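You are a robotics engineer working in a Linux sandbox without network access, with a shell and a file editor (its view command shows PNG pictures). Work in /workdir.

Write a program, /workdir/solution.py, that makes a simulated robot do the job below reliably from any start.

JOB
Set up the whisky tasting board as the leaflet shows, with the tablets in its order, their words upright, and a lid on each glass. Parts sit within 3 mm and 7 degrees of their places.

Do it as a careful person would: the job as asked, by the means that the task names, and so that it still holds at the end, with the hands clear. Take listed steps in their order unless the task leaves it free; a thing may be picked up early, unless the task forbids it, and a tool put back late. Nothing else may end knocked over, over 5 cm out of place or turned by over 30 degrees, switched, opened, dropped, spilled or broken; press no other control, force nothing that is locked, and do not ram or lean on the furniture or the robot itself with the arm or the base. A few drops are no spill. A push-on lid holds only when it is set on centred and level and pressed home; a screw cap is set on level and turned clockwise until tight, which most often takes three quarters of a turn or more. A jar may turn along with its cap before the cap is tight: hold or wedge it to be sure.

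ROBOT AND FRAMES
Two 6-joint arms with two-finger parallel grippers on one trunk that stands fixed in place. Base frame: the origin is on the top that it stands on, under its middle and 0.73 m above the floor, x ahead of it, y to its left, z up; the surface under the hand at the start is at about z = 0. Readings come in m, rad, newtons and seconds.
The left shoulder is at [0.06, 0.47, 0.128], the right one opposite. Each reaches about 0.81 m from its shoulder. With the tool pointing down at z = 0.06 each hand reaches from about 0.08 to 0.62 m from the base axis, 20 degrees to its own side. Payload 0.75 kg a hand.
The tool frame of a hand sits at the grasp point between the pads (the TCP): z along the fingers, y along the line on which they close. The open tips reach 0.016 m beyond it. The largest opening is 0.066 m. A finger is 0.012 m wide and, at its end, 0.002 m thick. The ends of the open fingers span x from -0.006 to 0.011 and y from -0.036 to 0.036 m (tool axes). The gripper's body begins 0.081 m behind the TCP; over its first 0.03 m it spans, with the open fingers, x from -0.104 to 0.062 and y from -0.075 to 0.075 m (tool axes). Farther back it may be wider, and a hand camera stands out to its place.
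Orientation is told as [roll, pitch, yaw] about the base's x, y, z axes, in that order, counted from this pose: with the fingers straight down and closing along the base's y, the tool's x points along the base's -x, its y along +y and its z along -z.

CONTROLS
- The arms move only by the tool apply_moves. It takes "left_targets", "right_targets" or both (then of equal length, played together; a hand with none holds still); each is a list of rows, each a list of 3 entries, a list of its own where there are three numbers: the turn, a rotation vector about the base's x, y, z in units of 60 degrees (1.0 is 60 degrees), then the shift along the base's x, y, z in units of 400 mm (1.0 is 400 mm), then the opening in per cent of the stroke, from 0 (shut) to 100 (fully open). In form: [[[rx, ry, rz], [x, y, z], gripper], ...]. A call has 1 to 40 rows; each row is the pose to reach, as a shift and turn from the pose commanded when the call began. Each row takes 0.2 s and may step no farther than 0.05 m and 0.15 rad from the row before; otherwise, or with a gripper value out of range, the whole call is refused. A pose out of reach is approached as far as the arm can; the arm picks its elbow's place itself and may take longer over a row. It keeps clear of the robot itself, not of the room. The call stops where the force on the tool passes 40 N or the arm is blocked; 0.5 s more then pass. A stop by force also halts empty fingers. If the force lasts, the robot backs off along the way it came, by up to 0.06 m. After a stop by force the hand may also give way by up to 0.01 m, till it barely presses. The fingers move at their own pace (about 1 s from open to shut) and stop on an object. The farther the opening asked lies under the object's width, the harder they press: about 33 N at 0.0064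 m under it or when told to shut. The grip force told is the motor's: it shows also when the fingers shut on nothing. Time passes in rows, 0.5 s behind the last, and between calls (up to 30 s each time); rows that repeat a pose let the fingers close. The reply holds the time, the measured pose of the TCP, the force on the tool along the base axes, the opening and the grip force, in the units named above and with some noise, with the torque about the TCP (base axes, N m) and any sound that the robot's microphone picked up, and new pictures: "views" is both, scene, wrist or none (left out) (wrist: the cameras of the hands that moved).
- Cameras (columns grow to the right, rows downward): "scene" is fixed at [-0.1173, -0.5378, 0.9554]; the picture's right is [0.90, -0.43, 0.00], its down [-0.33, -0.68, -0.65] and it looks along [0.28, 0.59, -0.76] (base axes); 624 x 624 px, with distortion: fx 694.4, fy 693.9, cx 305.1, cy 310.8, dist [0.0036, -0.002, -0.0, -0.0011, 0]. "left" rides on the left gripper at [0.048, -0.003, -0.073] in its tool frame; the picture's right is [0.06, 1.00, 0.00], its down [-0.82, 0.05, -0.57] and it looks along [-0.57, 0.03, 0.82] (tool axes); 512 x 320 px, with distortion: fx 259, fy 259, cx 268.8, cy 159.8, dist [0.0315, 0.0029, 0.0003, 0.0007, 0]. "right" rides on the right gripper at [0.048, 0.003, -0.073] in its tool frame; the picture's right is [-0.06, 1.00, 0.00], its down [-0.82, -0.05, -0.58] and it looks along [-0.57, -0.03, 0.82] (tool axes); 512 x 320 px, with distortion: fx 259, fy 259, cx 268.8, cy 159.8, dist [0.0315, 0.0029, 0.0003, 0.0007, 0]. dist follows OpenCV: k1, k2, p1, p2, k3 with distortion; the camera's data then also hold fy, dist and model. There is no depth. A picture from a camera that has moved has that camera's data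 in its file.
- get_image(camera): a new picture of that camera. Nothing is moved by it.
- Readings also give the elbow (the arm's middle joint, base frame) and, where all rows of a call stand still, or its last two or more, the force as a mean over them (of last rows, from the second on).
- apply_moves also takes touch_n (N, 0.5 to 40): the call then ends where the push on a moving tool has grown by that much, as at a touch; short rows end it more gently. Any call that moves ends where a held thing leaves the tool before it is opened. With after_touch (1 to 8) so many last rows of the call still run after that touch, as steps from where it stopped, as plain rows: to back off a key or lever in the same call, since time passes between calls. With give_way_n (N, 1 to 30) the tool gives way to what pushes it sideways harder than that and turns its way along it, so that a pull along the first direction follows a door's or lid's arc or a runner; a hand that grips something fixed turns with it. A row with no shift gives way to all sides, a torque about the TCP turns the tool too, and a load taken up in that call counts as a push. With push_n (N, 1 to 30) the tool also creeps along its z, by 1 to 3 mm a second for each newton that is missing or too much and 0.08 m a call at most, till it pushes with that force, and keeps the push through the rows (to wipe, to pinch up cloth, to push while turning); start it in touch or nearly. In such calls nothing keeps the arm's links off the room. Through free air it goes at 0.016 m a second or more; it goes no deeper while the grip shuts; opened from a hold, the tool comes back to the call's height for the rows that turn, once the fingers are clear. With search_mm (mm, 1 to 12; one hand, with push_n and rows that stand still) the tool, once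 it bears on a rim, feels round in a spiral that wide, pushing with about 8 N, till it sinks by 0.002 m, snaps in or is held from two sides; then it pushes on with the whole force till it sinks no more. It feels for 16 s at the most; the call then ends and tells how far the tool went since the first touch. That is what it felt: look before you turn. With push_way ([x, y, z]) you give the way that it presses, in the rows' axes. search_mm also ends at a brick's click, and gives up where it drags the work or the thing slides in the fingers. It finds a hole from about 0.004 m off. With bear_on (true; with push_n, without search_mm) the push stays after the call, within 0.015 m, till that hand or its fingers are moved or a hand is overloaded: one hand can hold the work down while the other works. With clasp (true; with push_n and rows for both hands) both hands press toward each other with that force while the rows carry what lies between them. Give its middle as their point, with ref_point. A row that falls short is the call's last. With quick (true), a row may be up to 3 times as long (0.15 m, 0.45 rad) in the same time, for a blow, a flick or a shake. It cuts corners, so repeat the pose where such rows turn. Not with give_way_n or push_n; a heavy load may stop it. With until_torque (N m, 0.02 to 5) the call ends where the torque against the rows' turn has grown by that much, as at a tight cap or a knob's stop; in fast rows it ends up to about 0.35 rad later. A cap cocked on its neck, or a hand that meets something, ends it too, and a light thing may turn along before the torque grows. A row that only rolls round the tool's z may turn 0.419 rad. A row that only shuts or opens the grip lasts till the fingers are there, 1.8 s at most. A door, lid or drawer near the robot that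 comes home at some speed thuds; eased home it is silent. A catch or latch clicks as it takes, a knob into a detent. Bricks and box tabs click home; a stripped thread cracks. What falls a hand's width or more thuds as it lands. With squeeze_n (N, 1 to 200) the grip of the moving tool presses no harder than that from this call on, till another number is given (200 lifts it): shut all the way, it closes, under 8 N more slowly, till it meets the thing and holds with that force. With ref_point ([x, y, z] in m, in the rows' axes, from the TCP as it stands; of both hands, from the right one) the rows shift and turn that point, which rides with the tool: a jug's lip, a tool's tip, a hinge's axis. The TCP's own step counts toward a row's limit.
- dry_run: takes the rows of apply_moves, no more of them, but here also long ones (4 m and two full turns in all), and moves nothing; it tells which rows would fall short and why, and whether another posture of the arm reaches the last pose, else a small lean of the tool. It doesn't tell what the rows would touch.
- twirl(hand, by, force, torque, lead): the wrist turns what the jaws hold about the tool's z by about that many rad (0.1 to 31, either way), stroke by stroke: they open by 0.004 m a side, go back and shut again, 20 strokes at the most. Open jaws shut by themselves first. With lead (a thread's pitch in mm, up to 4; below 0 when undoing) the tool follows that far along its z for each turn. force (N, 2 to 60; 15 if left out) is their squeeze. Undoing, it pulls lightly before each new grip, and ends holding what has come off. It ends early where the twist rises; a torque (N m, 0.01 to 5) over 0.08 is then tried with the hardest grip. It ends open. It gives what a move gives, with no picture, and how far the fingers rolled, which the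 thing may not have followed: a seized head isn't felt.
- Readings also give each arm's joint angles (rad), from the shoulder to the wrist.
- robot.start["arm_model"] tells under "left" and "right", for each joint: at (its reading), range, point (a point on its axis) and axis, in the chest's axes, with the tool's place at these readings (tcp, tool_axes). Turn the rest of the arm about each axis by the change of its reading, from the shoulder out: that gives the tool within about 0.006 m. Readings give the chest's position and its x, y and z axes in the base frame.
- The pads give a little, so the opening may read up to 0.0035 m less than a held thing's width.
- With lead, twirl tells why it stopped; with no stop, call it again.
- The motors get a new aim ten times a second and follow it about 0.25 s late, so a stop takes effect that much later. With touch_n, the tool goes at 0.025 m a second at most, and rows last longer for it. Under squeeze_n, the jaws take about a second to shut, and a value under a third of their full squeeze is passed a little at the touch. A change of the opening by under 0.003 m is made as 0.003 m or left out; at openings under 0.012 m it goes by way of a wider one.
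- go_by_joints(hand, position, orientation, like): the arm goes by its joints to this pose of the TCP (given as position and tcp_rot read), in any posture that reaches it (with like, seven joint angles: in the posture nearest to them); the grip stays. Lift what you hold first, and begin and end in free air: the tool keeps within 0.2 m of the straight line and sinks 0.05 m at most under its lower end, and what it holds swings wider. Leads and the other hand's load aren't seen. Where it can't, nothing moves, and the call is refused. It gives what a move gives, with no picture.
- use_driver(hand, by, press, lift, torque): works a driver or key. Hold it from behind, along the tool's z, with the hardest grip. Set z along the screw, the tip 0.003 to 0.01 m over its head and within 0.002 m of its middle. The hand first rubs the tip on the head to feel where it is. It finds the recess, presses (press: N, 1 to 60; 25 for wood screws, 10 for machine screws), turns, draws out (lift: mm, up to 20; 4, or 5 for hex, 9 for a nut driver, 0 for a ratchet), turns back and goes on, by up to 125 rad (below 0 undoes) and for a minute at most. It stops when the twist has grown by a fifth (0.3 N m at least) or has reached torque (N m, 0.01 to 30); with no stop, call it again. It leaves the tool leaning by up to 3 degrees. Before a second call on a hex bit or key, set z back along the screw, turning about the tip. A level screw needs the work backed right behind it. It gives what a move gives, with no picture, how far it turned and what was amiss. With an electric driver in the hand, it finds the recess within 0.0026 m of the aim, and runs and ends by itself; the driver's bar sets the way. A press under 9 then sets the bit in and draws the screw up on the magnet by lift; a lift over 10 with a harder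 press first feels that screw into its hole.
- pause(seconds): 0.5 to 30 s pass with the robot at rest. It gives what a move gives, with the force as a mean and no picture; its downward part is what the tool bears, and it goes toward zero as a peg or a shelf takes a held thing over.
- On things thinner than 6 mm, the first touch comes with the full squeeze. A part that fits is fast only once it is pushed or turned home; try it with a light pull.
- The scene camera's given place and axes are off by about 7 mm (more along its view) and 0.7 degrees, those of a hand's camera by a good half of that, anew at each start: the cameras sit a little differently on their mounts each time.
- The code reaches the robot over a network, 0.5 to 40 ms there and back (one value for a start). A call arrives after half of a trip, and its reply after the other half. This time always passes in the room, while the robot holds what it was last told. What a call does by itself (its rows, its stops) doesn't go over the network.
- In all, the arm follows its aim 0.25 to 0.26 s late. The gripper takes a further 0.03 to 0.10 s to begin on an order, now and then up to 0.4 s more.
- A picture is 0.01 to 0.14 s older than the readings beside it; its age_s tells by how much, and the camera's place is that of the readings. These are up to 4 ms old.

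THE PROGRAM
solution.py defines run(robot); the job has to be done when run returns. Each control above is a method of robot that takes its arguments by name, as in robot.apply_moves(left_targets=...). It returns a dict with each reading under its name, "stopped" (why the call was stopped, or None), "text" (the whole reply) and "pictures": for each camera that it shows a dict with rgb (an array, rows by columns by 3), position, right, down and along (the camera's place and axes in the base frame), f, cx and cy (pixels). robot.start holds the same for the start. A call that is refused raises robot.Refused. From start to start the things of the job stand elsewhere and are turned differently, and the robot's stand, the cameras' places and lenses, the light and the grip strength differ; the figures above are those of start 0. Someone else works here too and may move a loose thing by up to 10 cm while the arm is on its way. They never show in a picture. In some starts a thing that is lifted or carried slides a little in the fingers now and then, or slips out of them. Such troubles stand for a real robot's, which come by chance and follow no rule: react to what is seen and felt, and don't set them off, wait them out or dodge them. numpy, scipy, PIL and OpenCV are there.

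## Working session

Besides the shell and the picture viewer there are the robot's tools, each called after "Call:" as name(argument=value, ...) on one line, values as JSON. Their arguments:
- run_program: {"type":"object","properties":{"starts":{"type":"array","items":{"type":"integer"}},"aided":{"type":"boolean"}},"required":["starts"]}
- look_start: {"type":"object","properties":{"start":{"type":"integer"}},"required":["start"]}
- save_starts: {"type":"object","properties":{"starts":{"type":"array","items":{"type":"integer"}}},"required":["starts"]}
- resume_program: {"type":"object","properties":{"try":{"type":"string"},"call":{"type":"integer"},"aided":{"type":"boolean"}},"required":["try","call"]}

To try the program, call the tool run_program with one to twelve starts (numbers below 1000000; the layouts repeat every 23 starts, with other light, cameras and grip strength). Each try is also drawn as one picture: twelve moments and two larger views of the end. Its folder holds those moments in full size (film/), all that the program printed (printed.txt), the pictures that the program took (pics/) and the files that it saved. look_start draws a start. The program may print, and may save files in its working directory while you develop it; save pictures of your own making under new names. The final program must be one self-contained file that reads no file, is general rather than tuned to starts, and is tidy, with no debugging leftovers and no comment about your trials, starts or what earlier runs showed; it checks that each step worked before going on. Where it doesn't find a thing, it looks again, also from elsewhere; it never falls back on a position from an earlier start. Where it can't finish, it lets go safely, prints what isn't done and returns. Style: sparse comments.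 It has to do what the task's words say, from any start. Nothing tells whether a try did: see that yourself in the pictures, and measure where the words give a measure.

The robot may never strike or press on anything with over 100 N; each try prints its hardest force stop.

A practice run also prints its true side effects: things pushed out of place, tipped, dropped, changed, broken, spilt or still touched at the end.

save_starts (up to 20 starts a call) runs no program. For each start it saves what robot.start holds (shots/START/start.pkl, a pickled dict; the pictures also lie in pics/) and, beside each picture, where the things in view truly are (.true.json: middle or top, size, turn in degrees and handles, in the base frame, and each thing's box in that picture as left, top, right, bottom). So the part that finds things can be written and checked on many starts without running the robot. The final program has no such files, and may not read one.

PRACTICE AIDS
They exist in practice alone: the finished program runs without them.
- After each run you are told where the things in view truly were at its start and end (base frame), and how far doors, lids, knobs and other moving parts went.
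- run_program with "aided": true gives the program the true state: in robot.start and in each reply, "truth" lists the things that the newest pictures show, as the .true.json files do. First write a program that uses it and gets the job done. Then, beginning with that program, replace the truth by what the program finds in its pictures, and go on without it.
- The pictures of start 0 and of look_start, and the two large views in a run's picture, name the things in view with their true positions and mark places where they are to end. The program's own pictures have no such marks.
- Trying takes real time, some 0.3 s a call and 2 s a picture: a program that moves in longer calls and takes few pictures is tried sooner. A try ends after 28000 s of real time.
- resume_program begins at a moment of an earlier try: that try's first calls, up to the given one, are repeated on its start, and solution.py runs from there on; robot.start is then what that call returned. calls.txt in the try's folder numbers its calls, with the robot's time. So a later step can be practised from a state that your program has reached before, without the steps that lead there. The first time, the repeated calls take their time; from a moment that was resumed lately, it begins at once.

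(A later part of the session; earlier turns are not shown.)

Call:
run_program(starts=[100,101,103,104,106,107,109,110,112,114])

```text
start 100: the program ran to its end; ended at 876 s after 573 calls; force stops 0; side effects: none; picture: runs/025_start100/film.png
truly, at the start (base frame, m): tasting board middle [0.402, 0.234, 0.012], turned -91.0 degrees; nosing glass middle [0.389, 0.53, 0.063], turned 76.0 degrees; nosing lid middle [0.124, 0.221, 0.013], turned 126.0 degrees; yellow tablet middle [0.263, 0.32, 0.027], turned -90.0 degrees; nosing glass middle [0.306, 0.484, 0.063], turned 173.0 degrees; nosing lid middle [0.421, -0.152, 0.013], turned 0.0 degrees; red tablet middle [0.263, 0.25, 0.027], turned -90.0 degrees; nosing glass middle [0.516, -0.03, 0.063], turned 104.0 degrees; nosing lid middle [0.328, -0.013, 0.013], turned 112.0 degrees; blue tablet middle [0.263, 0.39, 0.027], turned -90.0 degrees; little jug middle [0.273, 0.084, 0.034], turned -148.0 degrees; perished seal middle [0.458, -0.44, 0.004], turned 90.0 degrees; new seal middle [0.328, -0.44, 0.004], turned 90.0 degrees; optic top middle [0.458, -0.36, 0.01], turned 90.0 degrees; sight glass middle [0.458, -0.28, 0.026], turned 90.0 degrees; optic leaflet middle [0.627, -0.32, 0.133], turned -90.0 degrees
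truly, at the end (base frame, m): tasting board middle [0.402, 0.234, 0.012], turned -91.0 degrees; nosing glass middle [0.42, 0.279, 0.077], turned 67.0 degrees; nosing lid middle [0.419, 0.198, 0.145], turned 125.0 degrees; yellow tablet middle [0.363, 0.359, 0.031], turned -91.0 degrees; nosing glass middle [0.42, 0.198, 0.077], turned 172.0 degrees; nosing lid middle [0.422, 0.359, 0.145], turned 1.0 degrees; red tablet middle [0.362, 0.279, 0.031], turned -91.0 degrees; nosing glass middle [0.421, 0.36, 0.077], turned 96.0 degrees; nosing lid middle [0.421, 0.279, 0.145], turned 108.0 degrees; blue tablet middle [0.361, 0.2, 0.031], turned -91.0 degrees; little jug middle [0.399, 0.101, 0.048], turned -91.0 degrees; new seal middle [0.328, -0.44, 0.004], turned 90.0 degrees; optic top middle [0.458, -0.36, 0.01], turned 90.0 degrees; perished seal middle [0.458, -0.44, 0.004], turned 90.0 degrees; optic leaflet middle [0.627, -0.32, 0.133], turned -90.0 degrees; corked nut middle [0.458, -0.21, 0.021], turned 90.0 degrees

start 101: the program ran to its end; ended at 859 s after 585 calls; force stops 0; side effects: none; picture: runs/025_start101/film.png
truly, at the start (base frame, m): tasting board middle [0.359, 0.205, 0.012], turned -89.0 degrees; nosing glass middle [0.331, 0.457, 0.028], turned -113.0 degrees; nosing lid middle [0.199, 0.217, 0.013], turned 76.0 degrees; yellow tablet middle [0.263, 0.32, 0.027], turned -90.0 degrees; nosing glass middle [0.385, 0.49, 0.063], turned 128.0 degrees; nosing lid middle [0.127, 0.26, 0.013], turned 84.0 degrees; red tablet middle [0.263, 0.25, 0.027], turned -90.0 degrees; nosing glass middle [0.49, -0.064, 0.063], turned -4.0 degrees; nosing lid middle [0.477, 0.141, 0.013], turned 163.0 degrees; blue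 tablet middle [0.263, 0.39, 0.027], turned -90.0 degrees; little jug middle [0.31, -0.069, 0.034], turned -20.0 degrees; perished seal middle [0.458, -0.44, 0.004], turned 90.0 degrees; optic top middle [0.458, -0.36, 0.01], turned 90.0 degrees; sight glass middle [0.458, -0.28, 0.026], turned 90.0 degrees; optic leaflet middle [0.627, -0.32, 0.133], turned -90.0 degrees; corked nut middle [0.458, -0.21, 0.021], turned 90.0 degrees
truly, at the end (base frame, m): tasting board middle [0.358, 0.205, 0.012], turned -89.0 degrees; nosing glass middle [0.376, 0.171, 0.077], turned -76.0 degrees; nosing lid middle [0.376, 0.25, 0.145], turned 76.0 degrees; yellow tablet middle [0.316, 0.328, 0.031], turned -90.0 degrees; nosing glass middle [0.376, 0.251, 0.077], turned 128.0 degrees; nosing lid middle [0.376, 0.171, 0.145], turned 84.0 degrees; red tablet middle [0.317, 0.249, 0.031], turned -89.0 degrees; nosing glass middle [0.374, 0.331, 0.077], turned -4.0 degrees; nosing lid middle [0.374, 0.331, 0.145], turned 163.0 degrees; blue tablet middle [0.318, 0.168, 0.031], turned -89.0 degrees; little jug middle [0.361, 0.072, 0.048], turned -88.0 degrees; new seal middle [0.328, -0.44, 0.004], turned 90.0 degrees; perished seal middle [0.458, -0.44, 0.004], turned 90.0 degrees; optic top middle [0.458, -0.36, 0.01], turned 90.0 degrees; sight glass middle [0.458, -0.28, 0.026], turned 90.0 degrees; optic leaflet middle [0.627, -0.32, 0.133], turned -90.0 degrees

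start 103: the program ran to its end; ended at 703 s after 470 calls; force stops 0; side effects: none; picture: runs/025_start103/film.png
truly, at the start (base frame, m): tasting board middle [0.36, 0.113, 0.012], turned -89.0 degrees; nosing glass middle [0.365, 0.364, 0.063], turned -62.0 degrees; nosing lid middle [0.053, 0.26, 0.013], turned 124.0 degrees; yellow tablet middle [0.213, 0.27, 0.027], turned -90.0 degrees; nosing glass middle [0.376, 0.489, 0.063], turned 169.0 degrees; nosing lid middle [0.246, 0.11, 0.013], turned 163.0 degrees; red tablet middle [0.213, 0.2, 0.027], turned -90.0 degrees; nosing glass middle [0.494, -0.112, 0.063], turned -176.0 degrees; nosing lid middle [0.126, 0.039, 0.013], turned 95.0 degrees; blue tablet middle [0.213, 0.34, 0.027], turned -90.0 degrees; little jug middle [0.2, -0.057, 0.034], turned -21.0 degrees; perished seal middle [0.408, -0.49, 0.004], turned 90.0 degrees; optic top middle [0.408, -0.41, 0.01], turned 90.0 degrees; sight glass middle [0.408, -0.33, 0.026], turned 90.0 degrees; new seal middle [0.278, -0.49, 0.004], turned 90.0 degrees; optic leaflet middle [0.577, -0.37, 0.133], turned -90.0 degrees
truly, at the end (base frame, m): tasting board middle [0.36, 0.113, 0.012], turned -89.0 degrees; nosing glass middle [0.379, 0.079, 0.077], turned -60.0 degrees; nosing lid middle [0.377, 0.238, 0.145], turned 124.0 degrees; yellow tablet middle [0.318, 0.238, 0.031], turned -90.0 degrees; nosing glass middle [0.378, 0.158, 0.077], turned 170.0 degrees; nosing lid middle [0.379, 0.078, 0.145], turned 165.0 degrees; red tablet middle [0.319, 0.156, 0.031], turned -90.0 degrees; nosing glass middle [0.377, 0.238, 0.077], turned -160.0 degrees; nosing lid middle [0.377, 0.158, 0.145], turned 96.0 degrees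; blue tablet middle [0.32, 0.077, 0.031], turned -89.0 degrees; little jug middle [0.361, -0.021, 0.048], turned -90.0 degrees; optic top middle [0.408, -0.41, 0.01], turned 90.0 degrees; sight glass middle [0.408, -0.33, 0.026], turned 90.0 degrees; new seal middle [0.278, -0.49, 0.004], turned 90.0 degrees; perished seal middle [0.408, -0.49, 0.004], turned 90.0 degrees; optic leaflet middle [0.577, -0.37, 0.133], turned -90.0 degrees

start 104: the program ran to its end; ended at 681 s after 469 calls; force stops 0; side effects: none; picture: runs/025_start104/film.png
truly, at the start (base frame, m): tasting board middle [0.416, 0.213, 0.012], turned -93.0 degrees; nosing glass middle [0.509, 0.483, 0.063], turned -1.0 degrees; nosing lid middle [0.25, 0.172, 0.013], turned 146.0 degrees; yellow tablet middle [0.263, 0.32, 0.027], turned -90.0 degrees; nosing glass middle [0.36, 0.477, 0.063], turned 150.0 degrees; nosing lid middle [0.123, 0.08, 0.013], turned -164.0 degrees; red tablet middle [0.263, 0.25, 0.027], turned -90.0 degrees; nosing glass middle [0.445, -0.095, 0.063], turned 89.0 degrees; nosing lid middle [0.166, 0.274, 0.013], turned 140.0 degrees; blue tablet middle [0.263, 0.39, 0.027], turned -90.0 degrees; little jug middle [0.335, -0.019, 0.034], turned 5.0 degrees; perished seal middle [0.458, -0.44, 0.004], turned 90.0 degrees; new seal middle [0.328, -0.44, 0.004], turned 90.0 degrees; optic top middle [0.458, -0.36, 0.01], turned 90.0 degrees; sight glass middle [0.458, -0.28, 0.026], turned 90.0 degrees; optic leaflet middle [0.627, -0.32, 0.133], turned -90.0 degrees
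truly, at the end (base frame, m): tasting board middle [0.416, 0.213, 0.012], turned -92.0 degrees; nosing glass middle [0.435, 0.257, 0.077], turned -4.0 degrees; nosing lid middle [0.433, 0.176, 0.145], turned 145.0 degrees; yellow tablet middle [0.381, 0.339, 0.031], turned -93.0 degrees; nosing glass middle [0.433, 0.177, 0.077], turned 148.0 degrees; nosing lid middle [0.435, 0.258, 0.145], turned -166.0 degrees; red tablet middle [0.377, 0.26, 0.031], turned -92.0 degrees; nosing glass middle [0.439, 0.337, 0.077], turned 87.0 degrees; nosing lid middle [0.438, 0.337, 0.145], turned 136.0 degrees; blue tablet middle [0.374, 0.18, 0.031], turned -92.0 degrees; little jug middle [0.41, 0.08, 0.048], turned -91.0 degrees; new seal middle [0.328, -0.44, 0.004], turned 90.0 degrees; perished seal middle [0.458, -0.44, 0.004], turned 90.0 degrees; optic top middle [0.458, -0.36, 0.01], turned 90.0 degrees; sight glass middle [0.458, -0.28, 0.026], turned 90.0 degrees; optic leaflet middle [0.627, -0.32, 0.133], turned -90.0 degrees

start 106: the program ran to its end; ended at 772 s after 523 calls; force stops 0; side effects: none; picture: runs/025_start106/film.png
truly, at the start (base frame, m): tasting board middle [0.286, 0.153, 0.012], turned 76.0 degrees; nosing glass middle [0.321, 0.457, 0.063], turned 126.0 degrees; nosing lid middle [0.353, -0.068, 0.013], turned 4.0 degrees; yellow tablet middle [0.163, 0.27, 0.027], turned -90.0 degrees; nosing glass middle [0.055, 0.284, 0.063], turned 61.0 degrees; nosing lid middle [0.127, -0.146, 0.013], turned -51.0 degrees; red tablet middle [0.163, 0.2, 0.027], turned -90.0 degrees; nosing glass middle [0.434, -0.108, 0.063], turned -162.0 degrees; nosing lid middle [0.061, 0.116, 0.013], turned 148.0 degrees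; blue tablet middle [0.163, 0.34, 0.027], turned -90.0 degrees; little jug middle [0.242, -0.089, 0.034], turned 130.0 degrees; optic leaflet middle [0.527, -0.37, 0.133], turned -90.0 degrees; perished seal middle [0.358, -0.49, 0.004], turned 90.0 degrees; optic top middle [0.358, -0.41, 0.01], turned 90.0 degrees; sight glass middle [0.358, -0.33, 0.026], turned 90.0 degrees; new seal middle [0.228, -0.49, 0.004], turned 90.0 degrees
truly, at the end (base frame, m): tasting board middle [0.286, 0.153, 0.012], turned 76.0 degrees; nosing glass middle [0.237, 0.037, 0.077], turned 132.0 degrees; nosing lid middle [0.277, 0.192, 0.145], turned 5.0 degrees; yellow tablet middle [0.294, 0.022, 0.031], turned -104.0 degrees; nosing glass middle [0.276, 0.191, 0.077], turned 118.0 degrees; nosing lid middle [0.257, 0.112, 0.145], turned -47.0 degrees; red tablet middle [0.313, 0.1, 0.031], turned -105.0 degrees; nosing glass middle [0.257, 0.113, 0.077], turned -132.0 degrees; nosing lid middle [0.236, 0.037, 0.145], turned 149.0 degrees; blue tablet middle [0.333, 0.178, 0.031], turned 76.0 degrees; little jug middle [0.319, 0.282, 0.048], turned 76.0 degrees; optic top middle [0.358, -0.41, 0.01], turned 90.0 degrees; sight glass middle [0.358, -0.33, 0.026], turned 90.0 degrees; optic leaflet middle [0.527, -0.37, 0.133], turned -90.0 degrees; perished seal middle [0.358, -0.49, 0.004], turned 90.0 degrees; new seal middle [0.228, -0.49, 0.004], turned 90.0 degrees

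start 107: the program ran to its end; ended at 651 s after 445 calls; force stops 0; side effects: none; picture: runs/025_start107/film.png
truly, at the start (base frame, m): tasting board middle [0.364, 0.255, 0.012], turned -89.0 degrees; nosing glass middle [0.131, 0.338, 0.063], turned 22.0 degrees; nosing lid middle [0.073, 0.113, 0.013], turned 104.0 degrees; yellow tablet middle [0.213, 0.32, 0.027], turned -90.0 degrees; nosing glass middle [0.331, 0.487, 0.063], turned -136.0 degrees; nosing lid middle [0.2, 0.149, 0.013], turned -166.0 degrees; red tablet middle [0.213, 0.25, 0.027], turned -90.0 degrees; nosing glass middle [0.38, 0.006, 0.063], turned -69.0 degrees; nosing lid middle [0.179, 0.068, 0.013], turned -5.0 degrees; blue tablet middle [0.213, 0.39, 0.027], turned -90.0 degrees; little jug middle [0.239, -0.068, 0.034], turned 51.0 degrees; perished seal middle [0.408, -0.44, 0.004], turned 90.0 degrees; optic top middle [0.408, -0.36, 0.01], turned 90.0 degrees; new seal middle [0.278, -0.44, 0.004], turned 90.0 degrees; optic leaflet middle [0.577, -0.32, 0.133], turned -90.0 degrees; sight glass middle [0.408, -0.28, 0.026], turned 90.0 degrees
truly, at the end (base frame, m): tasting board middle [0.364, 0.255, 0.012], turned -89.0 degrees; nosing glass middle [0.38, 0.379, 0.077], turned 98.0 degrees; nosing lid middle [0.381, 0.379, 0.145], turned 105.0 degrees; yellow tablet middle [0.322, 0.379, 0.031], turned -90.0 degrees; nosing glass middle [0.383, 0.22, 0.077], turned -136.0 degrees; nosing lid middle [0.382, 0.3, 0.145], turned -166.0 degrees; red tablet middle [0.323, 0.3, 0.031], turned -89.0 degrees; nosing glass middle [0.381, 0.301, 0.077], turned -68.0 degrees; nosing lid middle [0.383, 0.219, 0.145], turned -5.0 degrees; blue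 tablet middle [0.324, 0.219, 0.031], turned -90.0 degrees; little jug middle [0.366, 0.123, 0.048], turned -89.0 degrees; new seal middle [0.278, -0.44, 0.004], turned 90.0 degrees; perished seal middle [0.408, -0.44, 0.004], turned 90.0 degrees; optic top middle [0.408, -0.36, 0.01], turned 90.0 degrees; sight glass middle [0.408, -0.28, 0.026], turned 90.0 degrees; optic leaflet middle [0.577, -0.32, 0.133], turned -90.0 degrees

start 109: the program ran to its end; ended at 637 s after 447 calls; force stops 0; side effects: none; picture: runs/025_start109/film.png
truly, at the start (base frame, m): tasting board middle [0.369, 0.168, 0.012], turned -77.0 degrees; nosing glass middle [0.453, 0.451, 0.063], turned 151.0 degrees; nosing lid middle [0.097, 0.163, 0.013], turned 153.0 degrees; yellow tablet middle [0.213, 0.27, 0.027], turned -90.0 degrees; nosing glass middle [0.276, 0.443, 0.063], turned -74.0 degrees; nosing lid middle [0.141, -0.108, 0.013], turned -108.0 degrees; red tablet middle [0.213, 0.2, 0.027], turned -90.0 degrees; nosing glass middle [0.333, -0.089, 0.063], turned -56.0 degrees; nosing lid middle [0.118, 0.028, 0.013], turned -151.0 degrees; blue tablet middle [0.213, 0.34, 0.027], turned -90.0 degrees; little jug middle [0.404, -0.177, 0.034], turned -13.0 degrees; perished seal middle [0.408, -0.49, 0.004], turned 90.0 degrees; optic top middle [0.408, -0.41, 0.01], turned 90.0 degrees; sight glass middle [0.408, -0.33, 0.026], turned 90.0 degrees; new seal middle [0.278, -0.49, 0.004], turned 90.0 degrees; optic leaflet middle [0.577, -0.37, 0.133], turned -90.0 degrees
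truly, at the end (base frame, m): tasting board middle [0.369, 0.168, 0.012], turned -77.0 degrees; nosing glass middle [0.376, 0.217, 0.077], turned 152.0 degrees; nosing lid middle [0.394, 0.14, 0.145], turned 152.0 degrees; yellow tablet middle [0.301, 0.281, 0.031], turned -77.0 degrees; nosing glass middle [0.394, 0.139, 0.077], turned -76.0 degrees; nosing lid middle [0.358, 0.295, 0.145], turned -112.0 degrees; red tablet middle [0.32, 0.203, 0.031], turned -77.0 degrees; nosing glass middle [0.357, 0.294, 0.077], turned -50.0 degrees; nosing lid middle [0.376, 0.216, 0.145], turned -158.0 degrees; blue tablet middle [0.338, 0.125, 0.031], turned -77.0 degrees; little jug middle [0.401, 0.038, 0.048], turned -73.0 degrees; optic top middle [0.408, -0.41, 0.01], turned 90.0 degrees; sight glass middle [0.408, -0.33, 0.026], turned 90.0 degrees; new seal middle [0.278, -0.49, 0.004], turned 90.0 degrees; perished seal middle [0.408, -0.49, 0.004], turned 90.0 degrees; optic leaflet middle [0.577, -0.37, 0.133], turned -90.0 degrees

start 110: the program ran to its end; ended at 796 s after 552 calls; force stops 0; side effects: none; picture: runs/025_start110/film.png
truly, at the start (base frame, m): tasting board middle [0.35, 0.134, 0.012], turned 96.0 degrees; nosing glass middle [0.294, 0.365, 0.063], turned 30.0 degrees; nosing lid middle [0.073, 0.228, 0.013], turned -112.0 degrees; yellow tablet middle [0.213, 0.27, 0.027], turned -90.0 degrees; nosing glass middle [0.41, 0.412, 0.063], turned 41.0 degrees; nosing lid middle [0.382, -0.175, 0.013], turned 34.0 degrees; red tablet middle [0.213, 0.2, 0.027], turned -90.0 degrees; nosing glass middle [0.171, 0.111, 0.063], turned -157.0 degrees; nosing lid middle [0.117, -0.094, 0.013], turned 137.0 degrees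; blue tablet middle [0.213, 0.34, 0.027], turned -90.0 degrees; little jug middle [0.28, -0.104, 0.034], turned 119.0 degrees; perished seal middle [0.408, -0.49, 0.004], turned 90.0 degrees; optic top middle [0.408, -0.41, 0.01], turned 90.0 degrees; sight glass middle [0.408, -0.33, 0.026], turned 90.0 degrees; new seal middle [0.278, -0.49, 0.004], turned 90.0 degrees; optic leaflet middle [0.577, -0.37, 0.133], turned -90.0 degrees
truly, at the end (base frame, m): tasting board middle [0.35, 0.134, 0.012], turned 96.0 degrees; nosing glass middle [0.338, 0.087, 0.077], turned 21.0 degrees; nosing lid middle [0.345, 0.008, 0.145], turned -137.0 degrees; yellow tablet middle [0.405, 0.014, 0.031], turned 96.0 degrees; nosing glass middle [0.328, 0.167, 0.077], turned 32.0 degrees; nosing lid middle [0.327, 0.167, 0.145], turned 42.0 degrees; red tablet middle [0.395, 0.093, 0.031], turned -84.0 degrees; nosing glass middle [0.346, 0.008, 0.077], turned -152.0 degrees; nosing lid middle [0.337, 0.088, 0.145], turned 143.0 degrees; blue tablet middle [0.386, 0.174, 0.031], turned -84.0 degrees; little jug middle [0.336, 0.266, 0.048], turned 97.0 degrees; optic top middle [0.408, -0.41, 0.01], turned 90.0 degrees; sight glass middle [0.408, -0.33, 0.026], turned 90.0 degrees; new seal middle [0.278, -0.49, 0.004], turned 90.0 degrees; perished seal middle [0.408, -0.49, 0.004], turned 90.0 degrees; optic leaflet middle [0.577, -0.37, 0.133], turned -90.0 degrees

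start 112: the program ran to its end; ended at 663 s after 446 calls; force stops 0; side effects: none; picture: runs/025_start112/film.png
truly, at the start (base frame, m): tasting board middle [0.359, 0.208, 0.012], turned 84.0 degrees; nosing glass middle [0.288, 0.466, 0.063], turned 31.0 degrees; nosing lid middle [0.136, 0.316, 0.013], turned -104.0 degrees; yellow tablet middle [0.213, 0.27, 0.027], turned -90.0 degrees; nosing glass middle [0.386, 0.519, 0.063], turned -171.0 degrees; nosing lid middle [0.17, 0.035, 0.013], turned -174.0 degrees; red tablet middle [0.213, 0.2, 0.027], turned -90.0 degrees; nosing glass middle [0.34, -0.041, 0.063], turned -140.0 degrees; nosing lid middle [0.247, -0.043, 0.013], turned 87.0 degrees; blue tablet middle [0.213, 0.34, 0.027], turned -90.0 degrees; little jug middle [0.141, -0.046, 0.034], turned 172.0 degrees; perished seal middle [0.408, -0.49, 0.004], turned 90.0 degrees; optic top middle [0.408, -0.41, 0.01], turned 90.0 degrees; sight glass middle [0.408, -0.33, 0.026], turned 90.0 degrees; new seal middle [0.278, -0.49, 0.004], turned 90.0 degrees; optic leaflet middle [0.577, -0.37, 0.133], turned -90.0 degrees
truly, at the end (base frame, m): tasting board middle [0.359, 0.208, 0.012], turned 84.0 degrees; nosing glass middle [0.328, 0.086, 0.077], turned 26.0 degrees; nosing lid middle [0.344, 0.245, 0.145], turned -110.0 degrees; yellow tablet middle [0.386, 0.08, 0.031], turned -96.0 degrees; nosing glass middle [0.338, 0.164, 0.077], turned -178.0 degrees; nosing lid middle [0.328, 0.086, 0.145], turned -179.0 degrees; red tablet middle [0.395, 0.159, 0.031], turned -96.0 degrees; nosing glass middle [0.343, 0.245, 0.077], turned -130.0 degrees; nosing lid middle [0.337, 0.164, 0.145], turned 81.0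 degrees; blue tablet middle [0.403, 0.239, 0.031], turned -96.0 degrees; little jug middle [0.373, 0.34, 0.048], turned 85.0 degrees; optic top middle [0.408, -0.41, 0.01], turned 90.0 degrees; sight glass middle [0.408, -0.33, 0.026], turned 90.0 degrees; new seal middle [0.278, -0.49, 0.004], turned 90.0 degrees; perished seal middle [0.408, -0.49, 0.004], turned 90.0 degrees; optic leaflet middle [0.577, -0.37, 0.133], turned -90.0 degrees

start 114: the program ran to its end; ended at 946 s after 649 calls; force stops 0; side effects: none; picture: runs/025_start114/film.png
truly, at the start (base frame, m): tasting board middle [0.323, 0.168, 0.012], turned -89.0 degrees; nosing glass middle [0.355, 0.497, 0.063], turned -53.0 degrees; nosing lid middle [0.057, 0.307, 0.013], turned -120.0 degrees; yellow tablet middle [0.163, 0.27, 0.027], turned -90.0 degrees; nosing glass middle [0.281, 0.394, 0.063], turned -89.0 degrees; nosing lid middle [0.164, 0.069, 0.013], turned -45.0 degrees; red tablet middle [0.163, 0.2, 0.027], turned -90.0 degrees; nosing glass middle [0.421, -0.066, 0.063], turned 53.0 degrees; nosing lid middle [0.128, -0.053, 0.013], turned 35.0 degrees; blue tablet middle [0.163, 0.34, 0.027], turned -90.0 degrees; little jug middle [0.292, -0.1, 0.034], turned -76.0 degrees; optic leaflet middle [0.527, -0.37, 0.133], turned -90.0 degrees; optic top middle [0.358, -0.41, 0.01], turned 90.0 degrees; perished seal middle [0.358, -0.49, 0.004], turned 90.0 degrees; sight glass middle [0.358, -0.33, 0.026], turned 90.0 degrees; new seal middle [0.228, -0.49, 0.004], turned 90.0 degrees
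truly, at the end (base frame, m): tasting board middle [0.324, 0.168, 0.012], turned -89.0 degrees; nosing glass middle [0.342, 0.213, 0.077], turned -51.0 degrees; nosing lid middle [0.34, 0.294, 0.145], turned -119.0 degrees; yellow tablet middle [0.281, 0.292, 0.031], turned -89.0 degrees; nosing glass middle [0.341, 0.134, 0.077], turned -84.0 degrees; nosing lid middle [0.341, 0.134, 0.145], turned -44.0 degrees; red tablet middle [0.282, 0.212, 0.031], turned -89.0 degrees; nosing glass middle [0.34, 0.293, 0.077], turned 50.0 degrees; nosing lid middle [0.341, 0.214, 0.145], turned 42.0 degrees; blue tablet middle [0.285, 0.132, 0.031], turned -89.0 degrees; little jug middle [0.327, 0.036, 0.048], turned -90.0 degrees; optic top middle [0.358, -0.41, 0.01], turned 90.0 degrees; sight glass middle [0.358, -0.33, 0.026], turned 90.0 degrees; optic leaflet middle [0.527, -0.37, 0.133], turned -90.0 degrees; perished seal middle [0.358, -0.49, 0.004], turned 90.0 degrees; new seal middle [0.228, -0.49, 0.004], turned 90.0 degrees
```

```bash
cd /workdir && python3 dev/sum.py 025 | cut -c1-400
```

```text
025_start100 75:yel v-1 120:red v-1 155:blu <171 slid 1deg 4mm s1.00> v-0 196:gla v0 236:gla 
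   [248 STOPPED left stopped in row 9 (left hand): the held thing left the tool; the commanded pose is now the measured one []] 
   [248 TROUBLE carrying was stopped: stopped in row 9 (left hand): the held thing left the tool; the commanded pose is now the measured one] 
   [248 let go 19.60] <265 refit 6mm s0.20> <265 refit 5mm s0.13> 265:gla v0 297:gla~R v1 328:gla <340 slid 3deg 4mm s0.95> v0 363:lid v1 397:lid v1 430:lid~R v1 462:lid 
   [473 STOPPED left stopped in row 7 (left hand): the held thing left the tool; the commanded pose is now the measured one []] 
   [473 TROUBLE carrying was stopped: stopped in row 7 (left hand): the held thing left the tool; the commanded pose is now the measured one] 
   [473 let go 0.00] 491:lid v0 523:jug v1
025_start101 76:gla~ v-1 104:gla~ <113 slid 3deg 5mm s0.52> v1 131:yel v-1 169:red v-1 206:blu v-1 245:gla v1 279:gla v0 314:gla~R <322 refit 1mm s0.59> v0 344:gla v0 378:lid v1 422:lid v1 460:lid v1 496:jug~R v1 526:jug v2
025_start103 76:yel v-1 109:red <119 slid 1deg 4mm s0.99> v-1 141:blu v0 178:gla v-0 215:gla v0 252:gla~R <259 refit 0mm s0.51> <264 slid 2deg 4mm s0.69> v0 281:gla v0 317:lid v1 349:lid v1 382:lid v0 413:jugR v2
025_start104 76:yel v-2 113:red v-1 149:blu v-1 188:gla v0 227:gla v0 261:gla~R <268 refit 1mm s0.58> v0 287:gla v0 321:lid v1 349:lid v1 379:lid v-0 413:jug v2
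025_start106 75:yel v-1 114:red v-1 152:blu <165 slid 2deg 4mm s1.00> v5 189:gla v0 227:glaR v1 264:gla <277 slid 5deg 5mm s0.90> v-0 301:lid v1 332:lid~R v2 361:lid v0 401:lid~R v2 426:lid v1 470:jug v2
025_start107 76:yel v-2 113:red v-2 146:blu v-0 188:gla v0 226:gla v1 264:gla v-0 299:lid v-1 337:lid v1 370:lid v1 398:jug v2
025_start109 76:yel v-0 113:red v-2 149:blu v-2 188:gla v0 230:gla v-0 263:gla v1 293:lid v0 322:lid v1 354:lid v-0 385:jugR v2
025_start110 77:yel v-1 118:red v-2 154:gla~ v0 179:blu v-2 212:gla v9 v0 279:gla v0 314:gla v1 345:lid v2 v1 v1 409:lid v-0 441:lid~R v2 470:lid v1 502:jug v2
025_start112 76:yel v-1 112:red v-2 149:blu v-0 187:gla v0 223:gla v-1 261:gla v1 300:lid v0 333:lid v1 363:lid v1 400:jug v2
025_start114 76:yel v-1 113:red v-1 150:blu v0 187:gla v0 227:gla v0 258:gla v12 v11 v11 v11 v11 
   [366 TROUBLE the glass does not go home] v0 396:gla~R v-1 436:gla v-0 468:lid v1 505:lid 
   [516 STOPPED left stopped in row 10 (left hand): the held thing left the tool; the commanded pose is now the measured one []] 
   [516 TROUBLE carrying was stopped: stopped in row 10 (left hand): the held thing left the tool; the commanded pose is now the measured one] 
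   [516 let go 0.00] 535:lid v-0 568:lid <580 slid 1deg 4mm s0.89> v0 598:jugR v1
```

```bash
cd /workdir && ls && ls runs | tail -15 && wc -l src/*.py && cat dev/build.py
```

```text
dev
exp
pics
runs
shots
solution.py
src
src_v1
src_v2
src_v3
src_v4
src_v5
start0
tmp
024_start10
024_start13
024_start16
024_start6
024_start7
025_start100
025_start101
025_start103
025_start104
025_start106
025_start107
025_start109
025_start110
025_start112
025_start114
   110 src/a_geom.py
   190 src/b_arm.py
   172 src/c_space.py
   270 src/d_view.py
   169 src/e_shapes.py
   135 src/f_calib.py
   303 src/g_scene.py
   102 src/h_motion.py
    62 src/i_plan.py
   183 src/j_lookout.py
   278 src/k_handling.py
   151 src/l_job.py
  2125 total
"""build.py [final] | build.py exp FILE : writes solution.py"""
import sys,glob,re,json
src=sorted(glob.glob('/workdir/src/*.py'))
s=''.join(open(f).read() for f in src)
if sys.argv[1:2]==['final']:
    s=re.sub(r'(?m)^ *note\(.*\n','',s)
else:
    if sys.argv[1:2]==['exp']:
        T={}
        for k in range(23):
            d={}
            for c in('scene','left','right'):
                for t in json.load(open(f'/workdir/shots/{k}/pics/000_{c}.true.json'))['things']: d[t['name'],tuple(t['centre'])]={a:t[a] for a in('name','centre','size','yaw','tilt','foot_top_z')}
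            T[k]=list(d.values())
        s+='\nTRUTH=%r\n'%T+''.join(open(f).read() for f in sys.argv[2:])
    s+=open('/workdir/dev/wrap.py').read()
compile(s,'solution.py','exec')
open('/workdir/solution.py','w').write(s);print(len(s.splitlines()),'lines')
```

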